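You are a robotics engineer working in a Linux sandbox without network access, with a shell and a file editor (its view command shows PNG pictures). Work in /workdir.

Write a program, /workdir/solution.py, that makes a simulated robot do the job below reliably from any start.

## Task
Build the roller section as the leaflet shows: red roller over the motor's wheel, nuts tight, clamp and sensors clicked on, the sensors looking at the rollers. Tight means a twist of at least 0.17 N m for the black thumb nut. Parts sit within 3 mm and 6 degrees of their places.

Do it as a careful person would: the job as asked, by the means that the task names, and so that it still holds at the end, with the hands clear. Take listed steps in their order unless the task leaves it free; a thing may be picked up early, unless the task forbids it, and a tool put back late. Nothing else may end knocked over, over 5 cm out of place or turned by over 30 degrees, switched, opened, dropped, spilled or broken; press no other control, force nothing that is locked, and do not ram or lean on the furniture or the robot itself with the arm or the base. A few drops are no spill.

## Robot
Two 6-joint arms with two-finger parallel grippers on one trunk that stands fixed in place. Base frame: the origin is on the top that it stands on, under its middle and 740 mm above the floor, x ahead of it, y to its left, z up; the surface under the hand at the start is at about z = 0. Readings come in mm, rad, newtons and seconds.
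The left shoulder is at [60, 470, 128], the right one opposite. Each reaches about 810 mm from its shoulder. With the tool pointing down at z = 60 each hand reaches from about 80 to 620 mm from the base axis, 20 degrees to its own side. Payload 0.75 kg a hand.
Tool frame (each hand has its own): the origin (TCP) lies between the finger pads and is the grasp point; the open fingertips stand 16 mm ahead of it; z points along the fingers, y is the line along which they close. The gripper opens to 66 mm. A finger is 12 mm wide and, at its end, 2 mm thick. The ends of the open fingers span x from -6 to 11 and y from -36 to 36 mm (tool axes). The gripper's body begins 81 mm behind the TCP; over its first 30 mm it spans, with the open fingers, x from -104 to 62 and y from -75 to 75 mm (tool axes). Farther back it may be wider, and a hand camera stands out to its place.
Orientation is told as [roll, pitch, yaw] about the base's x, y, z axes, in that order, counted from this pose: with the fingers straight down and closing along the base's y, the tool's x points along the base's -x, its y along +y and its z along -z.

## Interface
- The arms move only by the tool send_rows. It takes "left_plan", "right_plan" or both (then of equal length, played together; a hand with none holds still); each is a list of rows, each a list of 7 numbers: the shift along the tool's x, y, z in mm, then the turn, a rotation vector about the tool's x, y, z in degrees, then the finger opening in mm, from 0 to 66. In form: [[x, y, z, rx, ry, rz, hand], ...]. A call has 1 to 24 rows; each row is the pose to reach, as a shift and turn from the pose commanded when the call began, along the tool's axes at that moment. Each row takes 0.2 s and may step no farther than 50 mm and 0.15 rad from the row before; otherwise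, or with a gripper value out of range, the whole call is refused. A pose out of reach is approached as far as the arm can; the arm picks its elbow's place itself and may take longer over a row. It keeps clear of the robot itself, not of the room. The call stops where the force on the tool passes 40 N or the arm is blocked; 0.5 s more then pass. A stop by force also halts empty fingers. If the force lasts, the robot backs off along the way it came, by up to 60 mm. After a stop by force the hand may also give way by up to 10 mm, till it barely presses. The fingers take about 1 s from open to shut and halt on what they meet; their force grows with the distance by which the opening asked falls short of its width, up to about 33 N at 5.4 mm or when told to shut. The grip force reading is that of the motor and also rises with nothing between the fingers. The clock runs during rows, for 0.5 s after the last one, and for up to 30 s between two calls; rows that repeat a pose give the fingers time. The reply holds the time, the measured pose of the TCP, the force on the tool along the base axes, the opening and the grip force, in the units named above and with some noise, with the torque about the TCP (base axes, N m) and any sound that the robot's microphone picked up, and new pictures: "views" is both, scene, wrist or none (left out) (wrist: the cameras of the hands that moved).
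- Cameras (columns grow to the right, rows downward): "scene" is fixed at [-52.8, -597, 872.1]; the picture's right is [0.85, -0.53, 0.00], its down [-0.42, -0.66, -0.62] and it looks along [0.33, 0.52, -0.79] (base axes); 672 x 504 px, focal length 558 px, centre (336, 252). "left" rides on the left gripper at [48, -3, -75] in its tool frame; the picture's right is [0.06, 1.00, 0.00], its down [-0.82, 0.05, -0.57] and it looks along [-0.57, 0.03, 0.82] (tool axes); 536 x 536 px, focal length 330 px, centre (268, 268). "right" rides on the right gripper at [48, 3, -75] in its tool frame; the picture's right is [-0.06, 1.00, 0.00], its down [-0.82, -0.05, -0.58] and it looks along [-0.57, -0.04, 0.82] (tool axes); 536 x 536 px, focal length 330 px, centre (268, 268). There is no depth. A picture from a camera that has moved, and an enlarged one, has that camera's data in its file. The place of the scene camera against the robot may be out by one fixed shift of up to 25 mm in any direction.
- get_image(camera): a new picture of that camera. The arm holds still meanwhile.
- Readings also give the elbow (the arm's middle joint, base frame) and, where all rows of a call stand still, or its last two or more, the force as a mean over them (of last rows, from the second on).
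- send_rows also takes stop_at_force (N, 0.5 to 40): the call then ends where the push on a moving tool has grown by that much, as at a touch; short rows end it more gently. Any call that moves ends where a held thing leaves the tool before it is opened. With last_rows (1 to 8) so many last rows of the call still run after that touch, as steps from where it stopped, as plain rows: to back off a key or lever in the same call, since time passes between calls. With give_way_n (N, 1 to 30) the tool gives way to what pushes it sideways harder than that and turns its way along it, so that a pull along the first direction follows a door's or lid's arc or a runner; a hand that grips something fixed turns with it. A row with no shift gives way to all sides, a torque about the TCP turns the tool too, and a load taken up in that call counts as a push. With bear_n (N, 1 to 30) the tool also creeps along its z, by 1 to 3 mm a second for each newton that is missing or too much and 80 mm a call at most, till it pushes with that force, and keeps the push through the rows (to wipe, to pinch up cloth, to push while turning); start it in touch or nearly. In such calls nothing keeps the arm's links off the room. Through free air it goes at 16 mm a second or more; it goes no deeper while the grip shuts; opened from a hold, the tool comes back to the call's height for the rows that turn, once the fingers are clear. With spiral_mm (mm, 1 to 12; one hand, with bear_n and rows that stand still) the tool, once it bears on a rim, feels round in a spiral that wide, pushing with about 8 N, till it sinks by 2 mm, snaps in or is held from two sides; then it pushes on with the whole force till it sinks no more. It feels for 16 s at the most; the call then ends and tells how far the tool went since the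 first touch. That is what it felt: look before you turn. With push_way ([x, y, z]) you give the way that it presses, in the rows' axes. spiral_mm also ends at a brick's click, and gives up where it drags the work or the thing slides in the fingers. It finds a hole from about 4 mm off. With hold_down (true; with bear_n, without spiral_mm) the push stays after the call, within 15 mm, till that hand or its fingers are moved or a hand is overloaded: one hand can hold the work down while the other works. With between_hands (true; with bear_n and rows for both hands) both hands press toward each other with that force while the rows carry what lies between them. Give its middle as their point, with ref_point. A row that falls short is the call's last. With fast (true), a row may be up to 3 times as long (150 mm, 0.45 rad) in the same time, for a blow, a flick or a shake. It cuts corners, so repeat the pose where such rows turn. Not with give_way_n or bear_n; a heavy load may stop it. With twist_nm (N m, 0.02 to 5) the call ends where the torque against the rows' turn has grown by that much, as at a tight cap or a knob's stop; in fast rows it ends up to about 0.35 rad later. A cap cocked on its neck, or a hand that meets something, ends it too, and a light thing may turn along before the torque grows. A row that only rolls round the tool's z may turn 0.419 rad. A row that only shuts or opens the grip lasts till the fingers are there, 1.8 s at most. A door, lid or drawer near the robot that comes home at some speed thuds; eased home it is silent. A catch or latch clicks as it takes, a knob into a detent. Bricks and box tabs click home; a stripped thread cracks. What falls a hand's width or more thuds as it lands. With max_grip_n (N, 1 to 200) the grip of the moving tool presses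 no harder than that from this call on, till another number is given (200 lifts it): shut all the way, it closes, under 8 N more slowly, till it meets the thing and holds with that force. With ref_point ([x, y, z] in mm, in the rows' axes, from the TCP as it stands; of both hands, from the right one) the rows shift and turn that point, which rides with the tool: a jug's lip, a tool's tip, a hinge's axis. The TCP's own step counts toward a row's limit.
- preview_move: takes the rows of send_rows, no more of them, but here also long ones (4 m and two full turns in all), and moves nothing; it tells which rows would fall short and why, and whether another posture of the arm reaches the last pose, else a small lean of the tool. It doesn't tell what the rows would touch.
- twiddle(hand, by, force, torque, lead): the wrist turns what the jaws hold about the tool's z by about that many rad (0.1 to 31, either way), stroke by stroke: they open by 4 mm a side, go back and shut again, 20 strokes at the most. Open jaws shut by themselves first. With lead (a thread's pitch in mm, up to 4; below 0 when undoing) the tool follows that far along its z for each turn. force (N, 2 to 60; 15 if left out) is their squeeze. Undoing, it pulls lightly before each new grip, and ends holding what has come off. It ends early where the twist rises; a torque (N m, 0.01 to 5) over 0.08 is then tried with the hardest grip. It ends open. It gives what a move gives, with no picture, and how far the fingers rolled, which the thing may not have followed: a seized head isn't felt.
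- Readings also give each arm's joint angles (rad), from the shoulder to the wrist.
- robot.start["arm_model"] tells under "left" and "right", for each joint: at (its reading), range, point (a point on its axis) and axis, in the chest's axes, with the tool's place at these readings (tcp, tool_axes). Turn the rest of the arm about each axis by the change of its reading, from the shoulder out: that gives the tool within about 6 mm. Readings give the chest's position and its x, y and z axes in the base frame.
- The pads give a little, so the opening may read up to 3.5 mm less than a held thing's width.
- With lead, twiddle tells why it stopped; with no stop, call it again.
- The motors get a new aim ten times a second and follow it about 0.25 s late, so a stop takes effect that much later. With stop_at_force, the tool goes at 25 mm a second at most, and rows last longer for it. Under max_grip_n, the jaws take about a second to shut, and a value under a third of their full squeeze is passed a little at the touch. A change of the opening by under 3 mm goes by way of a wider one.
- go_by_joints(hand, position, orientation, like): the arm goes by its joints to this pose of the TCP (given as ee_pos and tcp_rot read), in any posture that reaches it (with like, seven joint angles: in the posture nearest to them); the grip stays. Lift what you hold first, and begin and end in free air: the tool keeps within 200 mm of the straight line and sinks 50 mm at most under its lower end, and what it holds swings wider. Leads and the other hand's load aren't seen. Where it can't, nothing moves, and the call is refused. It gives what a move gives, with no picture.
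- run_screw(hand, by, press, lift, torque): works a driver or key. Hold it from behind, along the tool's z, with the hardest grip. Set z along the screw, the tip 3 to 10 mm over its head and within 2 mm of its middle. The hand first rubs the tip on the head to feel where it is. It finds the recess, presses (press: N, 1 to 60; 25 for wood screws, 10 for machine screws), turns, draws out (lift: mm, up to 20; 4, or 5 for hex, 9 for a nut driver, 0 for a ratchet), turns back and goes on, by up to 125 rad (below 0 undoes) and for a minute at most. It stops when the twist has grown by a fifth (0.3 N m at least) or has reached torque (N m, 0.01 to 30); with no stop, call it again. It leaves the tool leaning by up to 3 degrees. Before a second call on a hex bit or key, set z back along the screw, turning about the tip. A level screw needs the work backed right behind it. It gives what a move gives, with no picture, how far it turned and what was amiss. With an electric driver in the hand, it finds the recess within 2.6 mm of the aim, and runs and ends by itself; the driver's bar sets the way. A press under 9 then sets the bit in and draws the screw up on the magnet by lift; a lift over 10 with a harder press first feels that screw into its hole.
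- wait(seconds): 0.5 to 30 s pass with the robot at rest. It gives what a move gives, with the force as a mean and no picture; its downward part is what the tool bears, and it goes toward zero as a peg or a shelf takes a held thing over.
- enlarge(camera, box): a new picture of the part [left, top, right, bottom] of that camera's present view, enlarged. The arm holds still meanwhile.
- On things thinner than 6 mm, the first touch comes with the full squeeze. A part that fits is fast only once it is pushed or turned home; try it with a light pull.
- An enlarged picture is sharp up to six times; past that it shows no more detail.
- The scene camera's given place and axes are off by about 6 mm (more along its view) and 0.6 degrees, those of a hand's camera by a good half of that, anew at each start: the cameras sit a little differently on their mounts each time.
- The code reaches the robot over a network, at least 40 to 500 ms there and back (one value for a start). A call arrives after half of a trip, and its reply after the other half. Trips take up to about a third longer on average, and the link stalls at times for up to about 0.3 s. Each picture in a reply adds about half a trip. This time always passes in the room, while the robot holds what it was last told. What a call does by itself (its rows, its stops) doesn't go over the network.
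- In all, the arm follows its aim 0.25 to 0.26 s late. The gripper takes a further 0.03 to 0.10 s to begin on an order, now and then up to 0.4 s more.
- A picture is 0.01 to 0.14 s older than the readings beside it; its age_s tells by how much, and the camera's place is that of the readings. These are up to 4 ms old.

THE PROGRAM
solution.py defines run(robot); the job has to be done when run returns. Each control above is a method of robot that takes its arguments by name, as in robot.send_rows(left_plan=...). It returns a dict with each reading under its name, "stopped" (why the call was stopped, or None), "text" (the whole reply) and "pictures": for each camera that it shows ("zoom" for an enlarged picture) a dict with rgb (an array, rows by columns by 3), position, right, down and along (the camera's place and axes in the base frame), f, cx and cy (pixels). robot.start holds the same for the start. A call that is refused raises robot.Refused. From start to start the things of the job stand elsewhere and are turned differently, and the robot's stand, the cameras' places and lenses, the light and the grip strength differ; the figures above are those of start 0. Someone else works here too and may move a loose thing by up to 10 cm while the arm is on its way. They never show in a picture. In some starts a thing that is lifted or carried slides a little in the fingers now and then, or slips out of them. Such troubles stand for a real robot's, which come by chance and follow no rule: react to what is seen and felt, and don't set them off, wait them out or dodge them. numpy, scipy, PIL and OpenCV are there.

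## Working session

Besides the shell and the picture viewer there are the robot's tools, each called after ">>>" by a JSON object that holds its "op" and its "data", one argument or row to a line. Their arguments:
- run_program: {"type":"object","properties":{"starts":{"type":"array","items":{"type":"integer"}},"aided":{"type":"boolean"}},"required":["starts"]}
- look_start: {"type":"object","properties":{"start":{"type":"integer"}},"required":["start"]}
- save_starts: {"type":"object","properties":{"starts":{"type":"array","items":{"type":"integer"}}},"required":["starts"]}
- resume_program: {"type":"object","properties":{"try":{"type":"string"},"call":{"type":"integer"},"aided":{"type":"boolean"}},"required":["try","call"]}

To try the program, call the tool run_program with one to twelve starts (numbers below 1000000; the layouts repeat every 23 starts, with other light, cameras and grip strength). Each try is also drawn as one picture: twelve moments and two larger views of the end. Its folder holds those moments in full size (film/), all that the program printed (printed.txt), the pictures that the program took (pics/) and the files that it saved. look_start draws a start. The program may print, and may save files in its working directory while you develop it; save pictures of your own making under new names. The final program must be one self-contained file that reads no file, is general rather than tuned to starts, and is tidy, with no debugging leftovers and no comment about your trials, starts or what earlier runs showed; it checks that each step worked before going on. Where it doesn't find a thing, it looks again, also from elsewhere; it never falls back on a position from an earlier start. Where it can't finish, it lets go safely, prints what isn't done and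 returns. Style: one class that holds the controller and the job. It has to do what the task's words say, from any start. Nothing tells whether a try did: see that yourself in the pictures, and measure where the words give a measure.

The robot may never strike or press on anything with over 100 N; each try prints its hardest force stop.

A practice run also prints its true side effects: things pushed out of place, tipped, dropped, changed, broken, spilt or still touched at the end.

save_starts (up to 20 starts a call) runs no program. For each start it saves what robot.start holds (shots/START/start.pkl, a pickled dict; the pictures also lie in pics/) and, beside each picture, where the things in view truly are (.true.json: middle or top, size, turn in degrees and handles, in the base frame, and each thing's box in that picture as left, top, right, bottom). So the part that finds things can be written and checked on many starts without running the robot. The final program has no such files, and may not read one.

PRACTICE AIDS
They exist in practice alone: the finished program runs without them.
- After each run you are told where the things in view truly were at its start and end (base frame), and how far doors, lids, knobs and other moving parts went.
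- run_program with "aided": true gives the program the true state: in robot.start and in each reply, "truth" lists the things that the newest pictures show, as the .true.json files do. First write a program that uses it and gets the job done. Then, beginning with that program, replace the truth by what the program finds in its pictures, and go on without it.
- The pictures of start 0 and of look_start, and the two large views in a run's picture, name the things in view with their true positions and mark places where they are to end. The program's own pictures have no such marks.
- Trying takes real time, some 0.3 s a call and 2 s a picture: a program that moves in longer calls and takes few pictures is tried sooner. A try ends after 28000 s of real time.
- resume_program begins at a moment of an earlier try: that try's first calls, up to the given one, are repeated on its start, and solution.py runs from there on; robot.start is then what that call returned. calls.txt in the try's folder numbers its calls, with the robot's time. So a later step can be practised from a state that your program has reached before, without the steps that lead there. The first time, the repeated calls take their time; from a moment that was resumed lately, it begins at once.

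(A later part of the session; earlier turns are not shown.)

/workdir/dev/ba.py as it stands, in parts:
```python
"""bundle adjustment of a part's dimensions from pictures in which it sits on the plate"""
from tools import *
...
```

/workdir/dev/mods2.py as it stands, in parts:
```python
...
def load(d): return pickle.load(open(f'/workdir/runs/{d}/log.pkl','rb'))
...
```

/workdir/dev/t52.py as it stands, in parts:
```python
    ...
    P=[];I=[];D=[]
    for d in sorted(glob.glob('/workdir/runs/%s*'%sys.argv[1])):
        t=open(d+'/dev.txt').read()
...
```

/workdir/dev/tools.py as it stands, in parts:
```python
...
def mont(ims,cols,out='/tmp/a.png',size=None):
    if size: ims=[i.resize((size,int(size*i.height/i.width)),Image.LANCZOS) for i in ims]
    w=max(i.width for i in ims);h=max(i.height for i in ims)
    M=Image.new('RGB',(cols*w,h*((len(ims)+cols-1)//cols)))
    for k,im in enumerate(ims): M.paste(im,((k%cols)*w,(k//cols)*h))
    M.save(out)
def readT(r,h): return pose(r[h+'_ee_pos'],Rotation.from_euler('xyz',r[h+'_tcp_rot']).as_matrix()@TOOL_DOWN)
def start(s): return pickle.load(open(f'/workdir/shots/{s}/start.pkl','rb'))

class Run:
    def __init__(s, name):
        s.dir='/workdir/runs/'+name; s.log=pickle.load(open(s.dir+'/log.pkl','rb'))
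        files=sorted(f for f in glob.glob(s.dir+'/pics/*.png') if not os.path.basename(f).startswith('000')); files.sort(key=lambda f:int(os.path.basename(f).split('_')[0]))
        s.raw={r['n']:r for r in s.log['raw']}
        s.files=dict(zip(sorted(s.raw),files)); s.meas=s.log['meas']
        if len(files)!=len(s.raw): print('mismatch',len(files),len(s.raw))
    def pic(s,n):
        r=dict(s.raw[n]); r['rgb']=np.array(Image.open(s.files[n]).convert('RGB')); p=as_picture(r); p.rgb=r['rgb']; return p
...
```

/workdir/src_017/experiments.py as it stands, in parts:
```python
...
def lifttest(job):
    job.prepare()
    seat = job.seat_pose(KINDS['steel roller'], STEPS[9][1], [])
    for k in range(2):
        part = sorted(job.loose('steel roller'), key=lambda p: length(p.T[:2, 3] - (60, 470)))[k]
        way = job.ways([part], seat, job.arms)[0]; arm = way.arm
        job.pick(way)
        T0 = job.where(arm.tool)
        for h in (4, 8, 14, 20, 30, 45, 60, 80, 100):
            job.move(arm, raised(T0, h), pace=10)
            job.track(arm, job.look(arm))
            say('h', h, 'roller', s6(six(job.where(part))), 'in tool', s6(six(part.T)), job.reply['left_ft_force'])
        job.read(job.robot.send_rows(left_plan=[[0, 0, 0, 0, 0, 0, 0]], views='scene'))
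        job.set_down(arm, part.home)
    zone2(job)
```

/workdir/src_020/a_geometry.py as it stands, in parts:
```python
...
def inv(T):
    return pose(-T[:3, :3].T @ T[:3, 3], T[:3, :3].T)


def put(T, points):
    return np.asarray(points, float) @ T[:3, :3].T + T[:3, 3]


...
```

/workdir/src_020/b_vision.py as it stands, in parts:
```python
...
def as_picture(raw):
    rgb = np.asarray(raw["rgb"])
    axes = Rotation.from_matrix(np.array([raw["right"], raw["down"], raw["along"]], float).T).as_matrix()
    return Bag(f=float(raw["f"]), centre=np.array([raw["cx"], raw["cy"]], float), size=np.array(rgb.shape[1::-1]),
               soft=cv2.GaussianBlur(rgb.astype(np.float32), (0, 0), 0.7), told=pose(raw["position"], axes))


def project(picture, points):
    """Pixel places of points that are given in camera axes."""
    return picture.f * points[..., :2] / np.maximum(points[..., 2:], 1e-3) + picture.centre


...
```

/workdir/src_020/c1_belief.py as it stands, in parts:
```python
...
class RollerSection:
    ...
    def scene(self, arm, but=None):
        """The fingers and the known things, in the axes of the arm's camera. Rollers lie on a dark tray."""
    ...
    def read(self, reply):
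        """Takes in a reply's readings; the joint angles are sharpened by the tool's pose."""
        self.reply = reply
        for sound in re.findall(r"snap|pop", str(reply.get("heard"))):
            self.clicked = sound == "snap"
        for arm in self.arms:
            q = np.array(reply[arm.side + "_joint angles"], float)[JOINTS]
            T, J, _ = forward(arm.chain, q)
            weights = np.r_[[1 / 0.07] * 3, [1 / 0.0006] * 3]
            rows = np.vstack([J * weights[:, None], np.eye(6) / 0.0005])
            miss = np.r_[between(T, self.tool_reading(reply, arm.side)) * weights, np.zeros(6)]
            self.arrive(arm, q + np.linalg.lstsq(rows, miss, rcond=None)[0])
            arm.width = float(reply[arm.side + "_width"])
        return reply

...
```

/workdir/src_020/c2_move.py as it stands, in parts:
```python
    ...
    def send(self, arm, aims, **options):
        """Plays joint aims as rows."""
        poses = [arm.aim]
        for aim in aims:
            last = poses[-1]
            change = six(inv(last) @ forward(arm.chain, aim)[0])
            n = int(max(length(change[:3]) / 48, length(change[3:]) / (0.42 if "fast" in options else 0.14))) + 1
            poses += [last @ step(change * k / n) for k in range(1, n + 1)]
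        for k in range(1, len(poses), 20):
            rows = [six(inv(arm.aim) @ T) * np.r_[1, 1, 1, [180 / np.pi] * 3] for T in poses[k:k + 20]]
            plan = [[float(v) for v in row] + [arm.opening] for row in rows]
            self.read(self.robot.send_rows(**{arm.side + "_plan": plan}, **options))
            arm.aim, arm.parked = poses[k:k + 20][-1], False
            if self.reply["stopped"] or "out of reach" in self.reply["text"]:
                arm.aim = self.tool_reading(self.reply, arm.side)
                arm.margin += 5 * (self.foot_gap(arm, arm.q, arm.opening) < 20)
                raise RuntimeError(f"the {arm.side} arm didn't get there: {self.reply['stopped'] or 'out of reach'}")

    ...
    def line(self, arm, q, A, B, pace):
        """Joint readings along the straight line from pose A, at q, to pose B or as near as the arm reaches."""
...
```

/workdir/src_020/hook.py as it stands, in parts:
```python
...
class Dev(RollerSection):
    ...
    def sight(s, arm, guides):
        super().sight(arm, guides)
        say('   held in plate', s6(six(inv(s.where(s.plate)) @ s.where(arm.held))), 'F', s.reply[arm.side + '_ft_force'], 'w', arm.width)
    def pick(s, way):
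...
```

View /tmp/a.png

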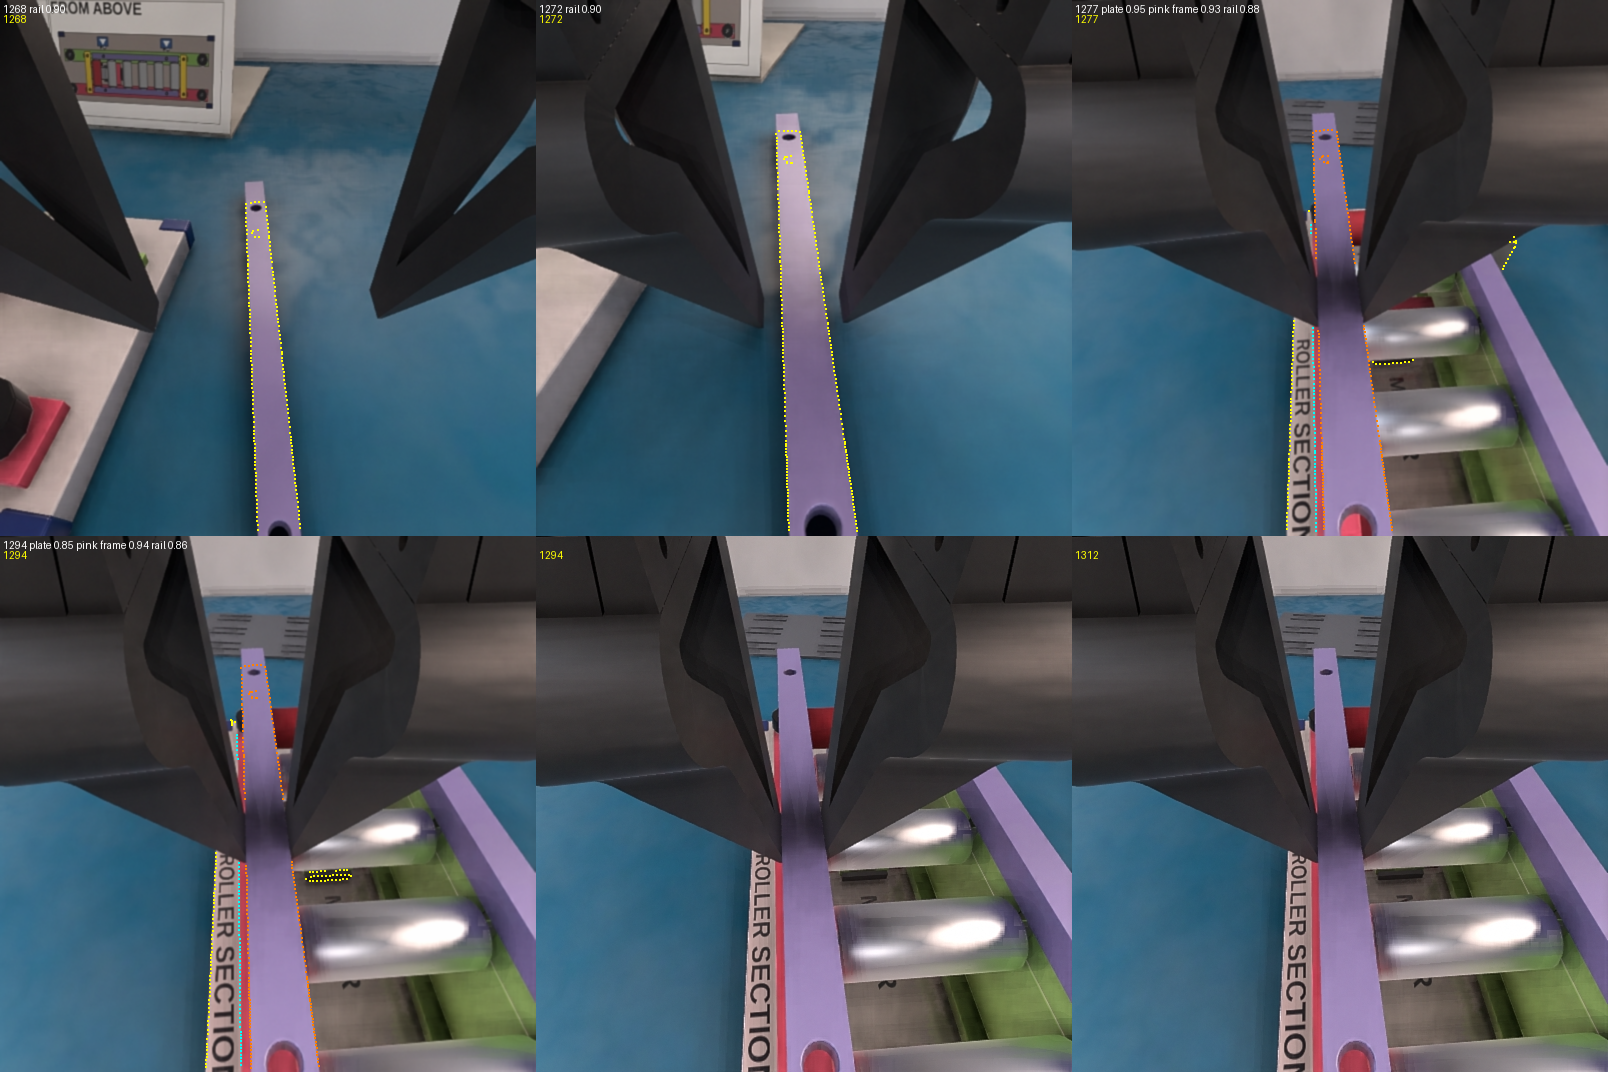

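```bash
cd /workdir/dev; cat > t54.py <<'EOF'
from tools import *
for d in sorted(glob.glob('/workdir/runs/%s*'%sys.argv[1])):
    L=pickle.load(open(d+'/log.pkl','rb')); last=None
    for n,name,k,r in L['calls']:
        if r.get('stopped') or 'out of reach' in r.get('text',''):
            s='left' if ('left_plan' in k or k.get('hand')=='left') else 'right'
            key=np.round(np.array(r[s+'_ee_pos'])/15).tolist()
            if key!=last: print(d[-7:],n,s,str(r['stopped'])[14:90].replace(' hand): the',''),r[s+'_ee_pos'],'rot',np.degrees(r[s+'_tcp_rot']).round(0),'elbow',r[s+'_elbow'],'q',np.round(r[s+'_joint angles'],2)[[0,1,3,5]],'F',r[s+'_ft_force'])
            last=key
    E=np.array([r['left_elbow'] for n,name,k,r in L['calls'] if 'left_elbow' in r and not r.get('stopped')]); E2=np.array([r['right_elbow'] for n,name,k,r in L['calls'] if 'left_elbow' in r and not r.get('stopped')])
    print('   left elbow max y',E[E[:,1].argmax()],'min x',E[E[:,0].argmin()],' right min y',E2[E2[:,1].argmin()],'min x',E2[E2[:,0].argmin()])
EOF
python t54.py 020
```

```text
start26 98 left  10 (left held thing left the tool; the commanded pose is now the [254.2, 64.8, 69.4] rot [ -0.   2. -93.] elbow [135.0, 312.2, 380.7] q [1.13 0.42 1.52 1.23] F [-6.6, 11.3, -1.1]
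   left elbow max y [ 19.1 512.5 426.5] min x [-11.  481.4 425.6]  right min y [  16.8 -512.   426.4] min x [ -14.4 -500.5  420.9]
start31 1178 left  18 (left arm was blocked (upper arm on something outside); the c [205.5, 303.2, 125.7] rot [  1.   0. -25.] elbow [21.6, 514.6, 428.3] q [ 0.87 -0.39  2.31  1.23] F [-2.3, 3.6, -4.0]
start31 1179 left  5 (left arm was blocked (upper arm on something outside); the co [207.2, 297.2, 141.2] rot [  0.   0. -24.] elbow [21.6, 514.6, 428.3] q [ 0.87 -0.39  2.25  1.28] F [7.3, -8.3, 1.8]
start31 1181 left  4 (left arm was blocked (upper arm on something outside); the co [188.1, 317.9, 102.5] rot [  2.   4. -23.] elbow [21.8, 517.2, 430.3] q [ 0.87 -0.39  2.39  1.21] F [3.0, -3.0, -6.6]
start31 1182 left  7 (left arm was blocked (upper arm on something outside); the co [197.1, 311.6, 132.1] rot [  3.   4. -24.] elbow [21.9, 515.3, 427.3] q [ 0.87 -0.39  2.29  1.32] F [4.4, -4.7, 2.6]
start31 1184 left  4 (left arm was blocked (upper arm on something outside); the co [183.9, 324.1, 102.0] rot [  3.   6. -24.] elbow [22.2, 512.1, 429.4] q [ 0.87 -0.39  2.4   1.24] F [2.8, -2.0, -6.1]
start31 1185 left  6 (left arm was blocked (upper arm on something outside); the co [183.5, 322.6, 116.8] rot [  3.   7. -22.] elbow [22.2, 512.1, 429.4] q [ 0.87 -0.39  2.35  1.32] F [2.5, -3.9, -2.4]
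start31 1187 left  3 (left arm was blocked (upper arm on something outside); the co [177.7, 332.3, 97.3] rot [  4.   8. -23.] elbow [22.2, 512.1, 429.4] q [ 0.87 -0.39  2.42  1.26] F [-1.9, 1.9, -5.0]
start31 1188 left  6 (left arm was blocked (upper arm on something outside); the co [178.5, 328.3, 114.2] rot [  4.   9. -22.] elbow [22.4, 513.4, 428.3] q [ 0.86 -0.39  2.36  1.34] F [5.0, -5.5, -0.5]
start31 1190 left  3 (left arm was blocked (upper arm on something outside); the co [172.4, 335.0, 92.6] rot [  4.   9. -22.] elbow [22.4, 513.4, 428.3] q [ 0.86 -0.39  2.44  1.25] F [2.6, -3.8, -7.4]
start31 1191 left  6 (left arm was blocked (upper arm on something outside); the co [174.3, 331.4, 113.5] rot [  4.  10. -21.] elbow [22.4, 513.4, 428.3] q [ 0.86 -0.39  2.37  1.35] F [10.0, -11.4, -1.4]
start31 1193 left  3 (left arm was blocked (upper arm on something outside); the co [172.7, 337.4, 96.2] rot [  5.   9. -22.] elbow [22.4, 513.4, 428.3] q [ 0.86 -0.39  2.43  1.28] F [-3.1, 1.5, -4.1]
start31 1194 left  6 (left arm was blocked (upper arm on something outside); the co [172.9, 334.6, 111.9] rot [  5.  10. -21.] elbow [22.4, 513.4, 428.3] q [ 0.86 -0.39  2.37  1.36] F [0.7, -1.6, -1.6]
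start31 1196 left  3 (left arm was blocked (upper arm on something outside); the co [171.9, 339.8, 95.5] rot [  5.  10. -22.] elbow [22.4, 513.4, 428.3] q [ 0.86 -0.39  2.43  1.29] F [-4.0, 3.9, -3.8]
start31 1197 left  6 (left arm was blocked (upper arm on something outside); the co [172.1, 336.4, 112.1] rot [  5.  11. -21.] elbow [22.4, 513.4, 428.3] q [ 0.86 -0.39  2.37  1.37] F [5.7, -4.9, -0.3]
start31 1199 left  3 (left arm was blocked (upper arm on something outside); the co [170.9, 340.8, 99.4] rot [  5.  10. -21.] elbow [22.4, 513.4, 428.3] q [ 0.86 -0.39  2.42  1.31] F [-2.0, 1.2, -5.7]
start31 1200 left  6 (left arm was blocked (upper arm on something outside); the co [175.1, 336.5, 119.7] rot [  6.  11. -21.] elbow [22.4, 513.4, 428.3] q [ 0.86 -0.39  2.35  1.4 ] F [1.9, -1.8, 4.8]
start31 1202 left  3 (left arm was blocked (upper arm on something outside); the co [172.2, 340.7, 101.5] rot [  5.  10. -22.] elbow [22.4, 513.4, 428.3] q [ 0.86 -0.39  2.41  1.32] F [-1.1, 0.6, -4.7]
start31 1203 left  6 (left arm was blocked (upper arm on something outside); the co [175.9, 337.1, 121.1] rot [  6.  11. -22.] elbow [22.4, 513.4, 428.3] q [ 0.86 -0.39  2.34  1.41] F [1.9, -2.6, 3.9]
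start31 1205 left  3 (left arm was blocked (upper arm on something outside); the co [171.5, 339.8, 103.5] rot [  5.  11. -22.] elbow [22.4, 513.4, 428.3] q [ 0.86 -0.39  2.4   1.33] F [1.5, 0.0, -5.3]
start31 1206 left  6 (left arm was blocked (upper arm on something outside); the co [173.8, 335.8, 124.8] rot [  6.  12. -21.] elbow [22.4, 513.4, 428.3] q [ 0.86 -0.39  2.33  1.43] F [5.9, -8.0, -0.3]
start31 1208 left  3 (left arm was blocked (upper arm on something outside); the co [171.7, 340.2, 99.8] rot [  5.  10. -22.] elbow [22.4, 513.4, 428.3] q [ 0.86 -0.39  2.42  1.31] F [9.2, -9.7, -5.3]
start31 1209 left  6 (left arm was blocked (upper arm on something outside); the co [170.1, 337.7, 113.4] rot [  5.  12. -20.] elbow [22.4, 513.4, 428.3] q [ 0.86 -0.39  2.37  1.38] F [6.2, -6.6, -0.9]
start31 1211 left  3 (left arm was blocked (upper arm on something outside); the co [169.3, 341.8, 96.6] rot [  5.  11. -21.] elbow [22.4, 513.4, 428.3] q [ 0.86 -0.39  2.43  1.3 ] F [-1.3, 0.8, -4.0]
start31 1212 left  6 (left arm was blocked (upper arm on something outside); the co [170.1, 338.7, 114.1] rot [  6.  12. -21.] elbow [22.4, 513.4, 428.3] q [ 0.86 -0.39  2.37  1.39] F [1.6, -3.1, -2.0]
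start31 1214 left  3 (left arm was blocked (upper arm on something outside); the co [168.2, 341.4, 97.3] rot [  5.  11. -20.] elbow [22.4, 513.4, 428.3] q [ 0.86 -0.39  2.43  1.31] F [2.1, -1.9, -6.6]
start31 1215 left  6 (left arm was blocked (upper arm on something outside); the co [169.3, 337.9, 119.1] rot [  6.  12. -19.] elbow [22.4, 513.4, 428.3] q [ 0.86 -0.39  2.35  1.42] F [7.4, -9.1, -0.2]
start31 1217 left  4 (left arm was blocked (upper arm on something outside); the co [169.1, 341.1, 100.2] rot [  5.  11. -20.] elbow [22.4, 513.4, 428.3] q [ 0.86 -0.39  2.42  1.32] F [-0.3, 0.5, -4.6]
start31 1218 left  6 (left arm was blocked (upper arm on something outside); the co [170.7, 337.2, 121.7] rot [  6.  12. -19.] elbow [22.4, 513.4, 428.3] q [ 0.86 -0.39  2.34  1.43] F [6.0, -7.2, -1.6]
start31 1220 left  3 (left arm was blocked (upper arm on something outside); the co [170.8, 341.1, 105.5] rot [  6.  11. -21.] elbow [22.4, 513.4, 428.3] q [ 0.86 -0.39  2.4   1.35] F [-2.2, 0.9, -4.3]
start31 1221 left  6 (left arm was blocked (upper arm on something outside); the co [171.0, 337.7, 122.8] rot [  6.  12. -19.] elbow [22.4, 513.4, 428.3] q [ 0.86 -0.39  2.34  1.43] F [4.7, -5.8, -1.1]
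start31 1328 right  9 (right force on the tool passed its limit at 41 N (the reading [643.5, -328.5, 80.2] rot [ -0. -23.   7.] elbow [282.9, -413.2, 329.1] q [0.26 0.66 1.12 0.97] F [7.4, 1.6, 1.9]
   left elbow max y [ 21.6 514.6 428.3] min x [  3.3 487.7 428. ]  right min y [  40.1 -522.5  429.7] min x [   1.5 -490.6  428.3]
start32 748 left  10 (left held thing left the tool; the commanded pose is now the [223.4, 44.9, 78.3] rot [ -6.  -2. -88.] elbow [129.3, 310.4, 383.7] q [1.16 0.4  1.52 1.22] F [-5.6, 9.8, -1.1]
start32 1959 left  8 (left held thing left the tool; the commanded pose is now the  [255.9, 434.3, 121.5] rot [-6. -1. -6.] elbow [-26.7, 479.4, 420.5] q [ 0.07 -0.48  2.4   1.22] F [8.2, -0.2, -0.2]
   left elbow max y [ 19.9 510.6 423.8] min x [-49.3 477.3 416.5]  right min y [  20.  -511.6  427.1] min x [  -1.2 -490.1  426.7]
start33 232 right  [125.3, -346.6, 41.1] rot [ 2. -2. 58.] elbow [2.2, -569.5, 410.7] q [ 1.05 -0.58  2.76  0.93] F [0.4, 0.4, 5.5]
   left elbow max y [-33.5 516.4 414.4] min x [-33.5 516.4 414.4]  right min y [ -14.7 -599.2  394.1] min x [ -44.4 -486.   416.5]
   left elbow max y [-33.4 507.1 416.9] min x [-79.2 477.8 400.7]  right min y [  23.9 -539.7  426.2] min x [  -0.3 -486.6  427.3]
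start35 2200 right  12 (right force on the tool passed its limit at 40 N (the readin [200.0, 72.9, 56.6] rot [-0. 30. -6.] elbow [175.2, -214.1, 239.2] q [1.15 1.   0.61 1.7 ] F [-3.7, -7.8, 0.6]
   left elbow max y [-15.8 534.1 418.7] min x [-15.8 534.1 418.7]  right min y [  22.7 -539.7  423.2] min x [  -0.4 -491.9  430.9]
   left elbow max y [ 15.2 513.5 427.3] min x [-35.1 472.7 419.7]  right min y [  19.  -510.8  427.1] min x [ -87.2 -272.2  305.3]
   left elbow max y [-25.7 518.6 420.1] min x [-63.7 496.  406.4]  right min y [ -50.6 -513.   411.8] min x [ -50.6 -513.   411.8]
start39 946 left  11 (left held thing left the tool; the commanded pose is now the [311.6, 298.3, 124.4] rot [-1. -3.  3.] elbow [71.8, 460.7, 433.8] q [ 0.62 -0.15  2.1   1.14] F [7.1, -4.2, -1.6]
start39 1054 left  8 (left held thing left the tool; the commanded pose is now the  [244.8, 426.4, 123.7] rot [ 3. 12.  3.] elbow [19.0, 478.3, 429.7] q [ 0.22 -0.34  2.3   1.41] F [7.2, -1.4, 1.5]
start39 1111 left  3 (left force on the tool passed its limit at 45 N (the readings [329.7, 278.9, 27.5] rot [ 1. -3.  2.] elbow [132.9, 413.3, 421.7] q [0.64 0.12 2.15 0.85] F [1.5, -1.0, 3.0]
   left elbow max y [-21.4 531.4 418.2] min x [-22.8 492.7 421.5]  right min y [  16.5 -516.2  427.8] min x [  -0.3 -487.   428.1]
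start40 1994 left  18 (left force on the tool passed its limit at 40 N (the reading [201.6, 328.8, 113.2] rot [ 2.  0. 24.] elbow [9.6, 523.4, 424.1] q [ 0.8  -0.43  2.38  1.22] F [3.7, -4.3, -7.1]
start40 1995 left  6 (left arm was blocked (upper arm on something outside); the co [207.5, 319.4, 134.3] rot [ 2.  0. 24.] elbow [10.3, 518.4, 427.7] q [ 0.81 -0.42  2.31  1.29] F [1.8, -0.7, 4.1]
start40 2006 left  5 (left arm was blocked (upper arm on something outside); the co [202.9, 334.6, 80.1] rot [-1. -2. 25.] elbow [7.1, 519.1, 424.3] q [ 0.78 -0.43  2.51  1.03] F [2.4, -2.6, 3.3]
start40 2007 left  6 (left arm was blocked (upper arm on something outside); the co [203.4, 334.5, 92.8] rot [ 1. -1. 26.] elbow [10.8, 519.5, 427.3] q [ 0.78 -0.43  2.46  1.11] F [3.8, -3.2, 1.0]
start40 2040 left  16 (left arm was blocked (upper arm on something outside); the c [209.7, 308.0, 123.8] rot [-1. -1. 23.] elbow [16.7, 519.9, 422.6] q [ 0.83 -0.42  2.34  1.19] F [-1.9, 3.8, -2.9]
start40 2041 left  7 (left arm was blocked (upper arm on something outside); the co [212.9, 304.1, 145.3] rot [-1. -1. 23.] elbow [16.7, 519.9, 422.6] q [ 0.83 -0.42  2.26  1.28] F [1.5, 0.8, -0.4]
start40 2053 left  6 (left arm was blocked (upper arm on something outside); the co [200.8, 337.2, 85.2] rot [ 0. -1. 25.] elbow [8.7, 520.9, 425.3] q [ 0.77 -0.43  2.49  1.08] F [0.3, 0.0, -5.4]
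start40 2054 left  8 (left arm was blocked (upper arm on something outside); the co [201.4, 336.5, 110.6] rot [ 3.  0. 25.] elbow [8.7, 520.9, 425.3] q [ 0.77 -0.43  2.4   1.23] F [-0.8, 0.2, -1.0]
start40 2061 left  7 (left arm was blocked (upper arm on something outside); the co [202.4, 339.2, 87.7] rot [ 0. -1. 26.] elbow [6.6, 519.8, 424.4] q [ 0.76 -0.44  2.48  1.1 ] F [0.7, 0.6, -2.0]
start40 2062 left  6 (left arm was blocked (upper arm on something outside); the co [200.8, 340.2, 104.3] rot [ 3.  0. 26.] elbow [6.6, 519.8, 424.4] q [ 0.76 -0.44  2.42  1.2 ] F [-0.1, 0.4, 0.7]
start40 2073 left  7 (left arm was blocked (upper arm on something outside); the co [199.4, 337.2, 98.0] rot [ 2. -0. 25.] elbow [8.4, 521.5, 425.8] q [ 0.78 -0.43  2.44  1.17] F [7.6, -8.7, -4.8]
start40 2074 left  7 (left arm was blocked (upper arm on something outside); the co [199.0, 338.4, 115.1] rot [ 5.  1. 25.] elbow [6.9, 519.7, 426.0] q [ 0.78 -0.43  2.38  1.27] F [-0.2, 0.1, -1.8]
start40 2089 left  6 (left arm was blocked (upper arm on something outside); the co [202.8, 334.7, 82.6] rot [-1. -1. 25.] elbow [9.8, 522.8, 421.9] q [ 0.78 -0.43  2.5   1.05] F [2.3, -1.5, 3.1]
start40 2090 left  5 (left arm was blocked (upper arm on something outside); the co [201.7, 335.9, 93.7] rot [ 1. -1. 25.] elbow [12.1, 520.5, 427.1] q [ 0.78 -0.43  2.46  1.13] F [-1.3, 0.9, -1.7]
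start40 2105 left  6 (left arm was blocked (upper arm on something outside); the co [202.8, 334.5, 83.3] rot [-1. -1. 25.] elbow [10.0, 521.7, 422.8] q [ 0.78 -0.43  2.5   1.05] F [2.9, -2.1, 3.4]
start40 2106 left  6 (left arm was blocked (upper arm on something outside); the co [200.2, 336.4, 95.8] rot [ 2. -0. 25.] elbow [10.0, 521.7, 422.8] q [ 0.78 -0.43  2.45  1.15] F [1.1, -3.2, -3.3]
start40 2114 left  6 (left arm was blocked (upper arm on something outside); the co [201.7, 334.8, 101.4] rot [ 2. -0. 26.] elbow [8.7, 521.7, 423.9] q [ 0.78 -0.43  2.43  1.17] F [3.1, -2.0, 3.5]
start40 2126 left  5 (left arm was blocked (upper arm on something outside); the co [201.8, 335.5, 79.0] rot [-1. -1. 25.] elbow [7.9, 518.9, 424.4] q [ 0.77 -0.43  2.52  1.03] F [3.0, -2.2, 3.7]
start40 2127 left  6 (left arm was blocked (upper arm on something outside); the co [198.9, 337.3, 91.0] rot [ 1. -0. 24.] elbow [7.9, 518.9, 424.4] q [ 0.77 -0.43  2.47  1.13] F [2.0, -3.8, -3.8]
start40 2144 left  6 (left arm was blocked (upper arm on something outside); the co [198.5, 334.0, 105.4] rot [ 3.  0. 24.] elbow [13.5, 521.2, 424.6] q [ 0.79 -0.43  2.41  1.21] F [6.5, -9.2, -6.1]
start40 2159 left  5 (left arm was blocked (upper arm on something outside); the co [198.7, 337.1, 85.0] rot [ 1. -0. 25.] elbow [7.2, 521.2, 425.0] q [ 0.77 -0.43  2.49  1.09] F [7.7, -7.8, -2.2]
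start40 2160 left  6 (left arm was blocked (upper arm on something outside); the co [199.2, 336.9, 100.0] rot [ 3.  0. 25.] elbow [7.2, 521.2, 425.0] q [ 0.77 -0.43  2.44  1.18] F [2.3, -2.6, 1.8]
   left elbow max y [ 10.  521.7 422.8] min x [ -0.8 488.9 428.8]  right min y [  17.2 -512.2  428.8] min x [ -56.6 -467.4  411.7]
start43 1801 right  6 (right force on the tool passed its limit at 40 N (the reading [607.6, -379.8, 104.0] rot [ 0. -9. 12.] elbow [283.4, -435.1, 332.1] q [0.16 0.64 1.04 1.31] F [-5.4, -0.2, -0.8]
   left elbow max y [ 15.4 514.8 429.8] min x [-55.5 511.6 405.7]  right min y [  19.  -512.5  430.7] min x [ -26.1 -488.7  419.5]
start45 1265 left  18 (left arm was blocked (upper arm on something outside); the c [203.3, 328.8, 116.2] rot [ 2.  2. 12.] elbow [9.7, 518.7, 424.5] q [ 0.77 -0.42  2.37  1.24] F [3.4, -1.3, -4.1]
start45 1266 left  6 (left arm was blocked (upper arm on something outside); the co [206.4, 323.3, 136.9] rot [ 2.  2. 13.] elbow [9.7, 518.7, 424.5] q [ 0.77 -0.42  2.3   1.32] F [-0.1, 0.4, 3.8]
start45 1268 left  4 (left arm was blocked (upper arm on something outside); the co [193.7, 336.4, 100.3] rot [ 3.  3. 13.] elbow [9.7, 518.7, 424.5] q [ 0.77 -0.42  2.43  1.2 ] F [0.2, -0.6, -4.1]
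start45 1269 left  6 (left arm was blocked (upper arm on something outside); the co [196.0, 335.2, 120.1] rot [ 4.  3. 13.] elbow [9.7, 518.7, 424.5] q [ 0.77 -0.42  2.36  1.3 ] F [3.3, -2.1, -0.7]
start45 1271 left  4 (left arm was blocked (upper arm on something outside); the co [189.7, 340.8, 94.7] rot [ 4.  3. 13.] elbow [9.7, 518.7, 424.5] q [ 0.77 -0.42  2.45  1.2 ] F [-1.8, 3.8, -5.1]
start45 1272 left  6 (left arm was blocked (upper arm on something outside); the co [191.8, 340.2, 112.8] rot [ 5.  4. 13.] elbow [9.7, 518.7, 424.5] q [ 0.77 -0.42  2.39  1.29] F [5.3, -4.1, 0.6]
start45 1274 left  4 (left arm was blocked (upper arm on something outside); the co [186.2, 343.4, 89.4] rot [ 4.  3. 14.] elbow [9.7, 518.7, 424.5] q [ 0.77 -0.43  2.47  1.19] F [6.0, -3.6, -10.0]
start45 1275 left  6 (left arm was blocked (upper arm on something outside); the co [187.5, 344.1, 106.4] rot [ 6.  4. 13.] elbow [9.7, 518.7, 424.5] q [ 0.77 -0.42  2.41  1.28] F [3.3, -2.8, -0.9]
start45 1277 left  4 (left arm was blocked (upper arm on something outside); the co [187.7, 344.9, 91.8] rot [ 5.  3. 13.] elbow [9.7, 518.7, 424.5] q [ 0.77 -0.42  2.46  1.2 ] F [2.9, -0.3, -3.6]
start45 1278 left  6 (left arm was blocked (upper arm on something outside); the co [187.5, 341.7, 108.3] rot [ 6.  5. 13.] elbow [9.7, 518.7, 424.5] q [ 0.77 -0.42  2.4   1.29] F [1.8, -0.7, 4.5]
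start45 1280 left  4 (left arm was blocked (upper arm on something outside); the co [184.5, 344.0, 90.1] rot [ 5.  4. 13.] elbow [11.5, 519.0, 426.2] q [ 0.78 -0.42  2.47  1.2 ] F [-2.4, 3.1, -4.7]
start45 1281 left  6 (left arm was blocked (upper arm on something outside); the co [185.2, 342.1, 110.0] rot [ 6.  5. 13.] elbow [11.5, 519.0, 426.2] q [ 0.78 -0.42  2.4   1.31] F [2.4, -1.3, -2.0]
start45 1283 left  4 (left arm was blocked (upper arm on something outside); the co [183.9, 343.6, 91.8] rot [ 5.  4. 13.] elbow [11.5, 519.0, 426.2] q [ 0.78 -0.42  2.46  1.21] F [-3.0, 3.1, -3.9]
start45 1284 left  6 (left arm was blocked (upper arm on something outside); the co [186.1, 340.3, 109.2] rot [ 6.  5. 14.] elbow [11.5, 519.0, 426.2] q [ 0.78 -0.42  2.4   1.29] F [3.1, -0.6, 4.0]
start45 1286 left  4 (left arm was blocked (upper arm on something outside); the co [186.2, 343.1, 91.1] rot [ 4.  3. 13.] elbow [11.5, 519.0, 426.2] q [ 0.78 -0.42  2.46  1.2 ] F [2.4, -2.0, -4.2]
start45 1287 left  6 (left arm was blocked (upper arm on something outside); the co [186.5, 342.0, 108.5] rot [ 6.  5. 13.] elbow [11.5, 519.0, 426.2] q [ 0.78 -0.42  2.4   1.29] F [2.7, -0.8, 0.1]
start45 1289 left  4 (left arm was blocked (upper arm on something outside); the co [186.1, 343.6, 88.6] rot [ 4.  3. 13.] elbow [10.8, 517.8, 423.9] q [ 0.78 -0.42  2.48  1.18] F [6.3, -4.9, -5.2]
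start45 1290 left  7 (left arm was blocked (upper arm on something outside); the co [186.7, 344.2, 105.4] rot [ 6.  4. 12.] elbow [10.2, 516.9, 426.7] q [ 0.78 -0.42  2.42  1.28] F [3.5, -3.5, 0.9]
start45 1292 left  4 (left arm was blocked (upper arm on something outside); the co [184.6, 342.5, 89.3] rot [ 4.  4. 13.] elbow [11.5, 515.3, 424.8] q [ 0.78 -0.42  2.47  1.19] F [-1.8, 3.4, -4.3]
start45 1293 left  6 (left arm was blocked (upper arm on something outside); the co [186.3, 340.5, 108.9] rot [ 5.  5. 13.] elbow [10.4, 518.6, 427.9] q [ 0.78 -0.42  2.4   1.29] F [1.1, 0.2, 2.6]
   left elbow max y [ 11.5 519.  426.2] min x [ -0.4 487.2 428.4]  right min y [   0.2 -517.9  425.5] min x [  -1.1 -487.2  428. ]
```

View /workdir/runs/020_start31/film.png

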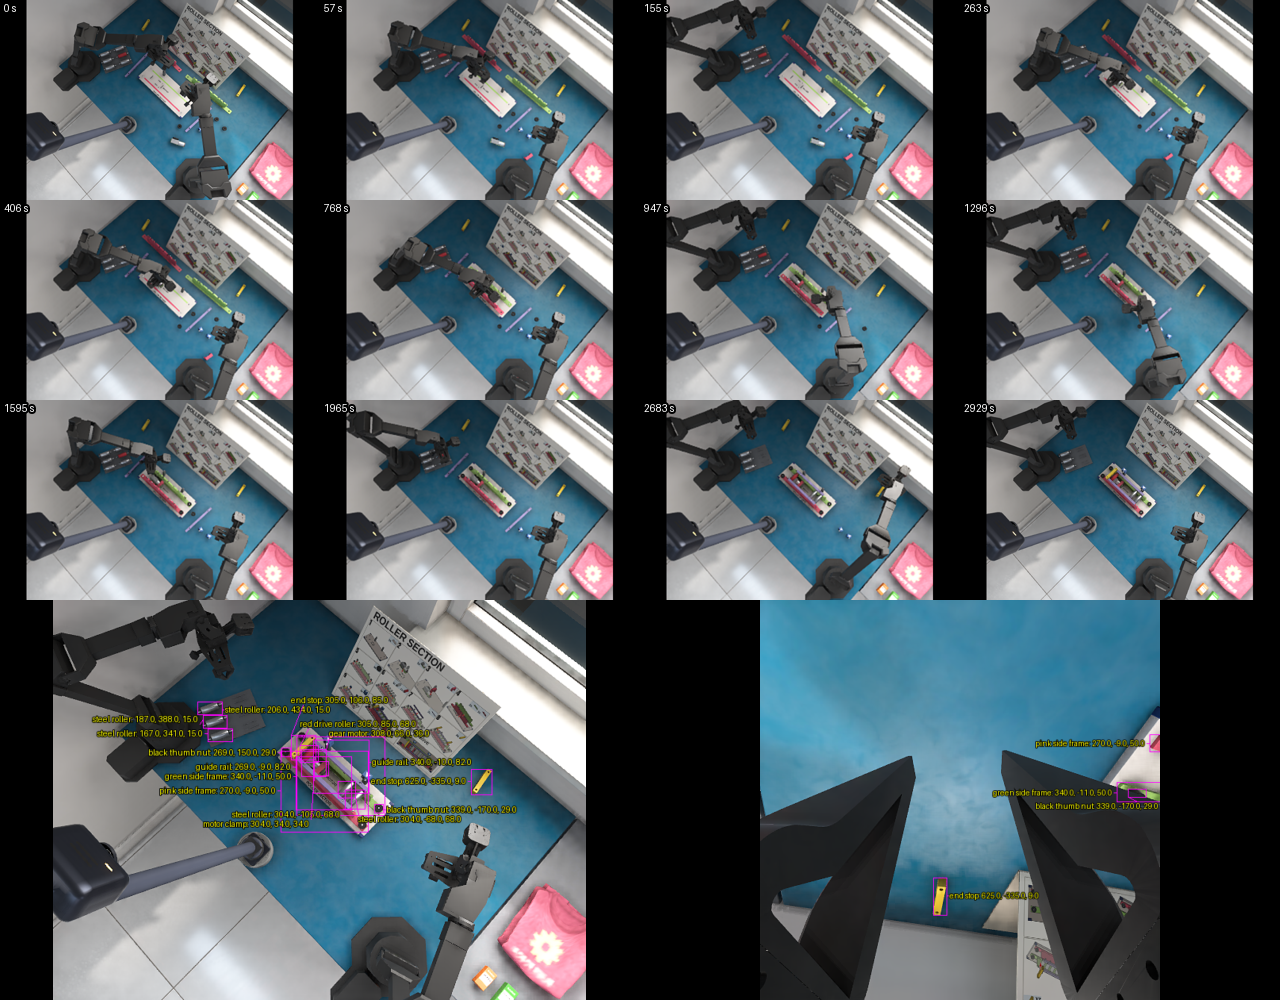

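```bash
cd /workdir/dev; python - <<'EOF'
from tools import *
ims=[]
for s in range(23):
    im=Image.open(glob.glob(f'/workdir/shots/{s}/pics/*scene.png')[0]).convert('RGB'); ImageDraw.Draw(im).text((5,5),str(s),fill=(255,255,0),font_size=40); ims.append(im)
mont(ims,5,size=380)
EOF
```

```text
(no output)
```

View /tmp/a.png

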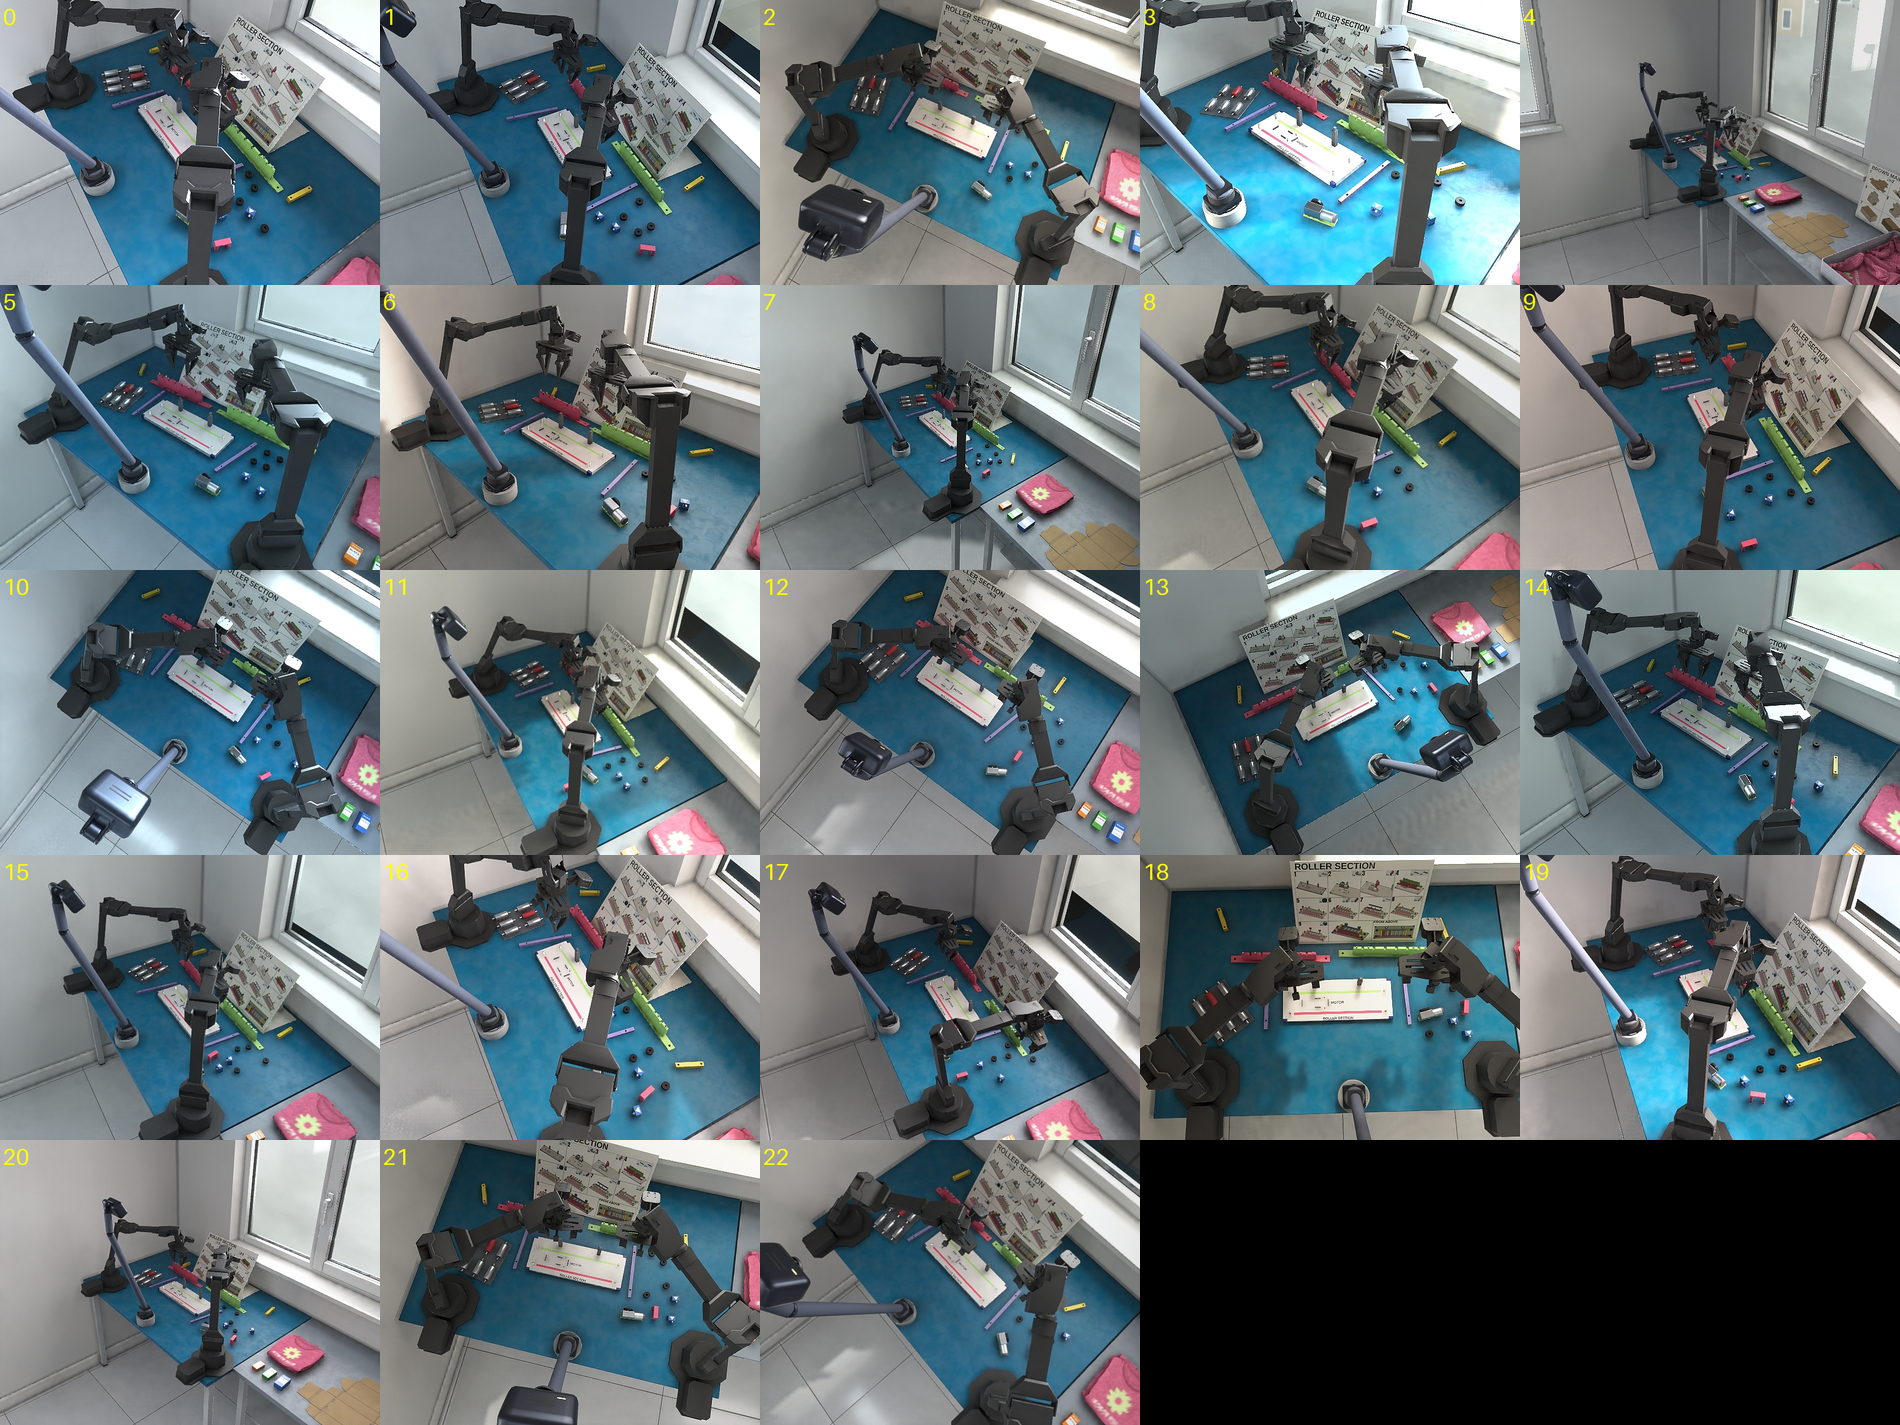

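```bash
cd /workdir/dev; grep -h "^plate" ../runs/0{14,17}*/dev.txt | head -12; ls -d ../runs/0{14,17}*; cat > t55.py <<'EOF'
from tools import *
def wire(d,pic,V,box,col,sc):
    x0,x1,y0,y1,z0,z1=box
    C=[(x,y,z) for x in (x0,x1) for y in (y0,y1) for z in (z0,z1)]
    for i in range(8):
        for j in range(i):
            if bin(i^j).count('1')==1:
                P=put(V,np.linspace(C[i],C[j],20)); P=P[P[:,2]>50]
                if len(P)>1: d.line([tuple(x) for x in project(pic,P)*sc],fill=col)
ims=[]
for s,py in ((8,-10),(11,40),(17,-10),(13,40)):
    st=start(s); pic=as_picture(st['pictures']['scene']); V=inv(pic.told); sc=1.4
    im=Image.fromarray(st['pictures']['scene']['rgb']).resize((int(672*sc),int(504*sc)),Image.BICUBIC); d=ImageDraw.Draw(im)
    wire(d,pic,V,(244,384,py-185,py+185,16,16),(255,0,0),sc)
    for b,c in eval(sys.argv[1]): wire(d,pic,V,(b[0],b[1],b[2]+py,b[3]+py,b[4],b[5]),c,sc)
    ims.append(im)
mont(ims,2)
EOF
python t55.py "[((-20,720,-600,585,0,0),(255,255,0)),((690,760,-900,250,130,170),(0,255,0)),((503,700,-275,195,0,260),(255,0,255))]"
```

```text
plate [306.94 41.87 13.19 | -0.00 0.00 -89.67]
plate [300.23 40.48 13.26 | 0.01 -0.02 -90.36]
plate [308.96 38.25 13.10 | -0.01 -0.00 -90.43]
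plate [301.71 36.54 13.25 | -0.00 0.00 -90.50]
plate [306.99 41.41 13.52 | 0.02 0.02 -89.77]
plate [302.59 45.03 13.39 | -0.03 0.00 -88.93]
plate [312.07 37.04 13.46 | -0.02 0.03 -90.76]
plate [306.88 41.03 13.40 | 0.02 0.00 -89.72]
plate [308.03 38.55 13.37 | -0.03 -0.01 -90.39]
plate [313.08 -8.37 13.45 | -0.01 0.01 -89.83]
../runs/014_start0
../runs/014_start2
../runs/014_start3
../runs/014_start4
../runs/017_start0
../runs/017_start11
../runs/017_start12
../runs/017_start13
../runs/017_start3
../runs/017_start8
```

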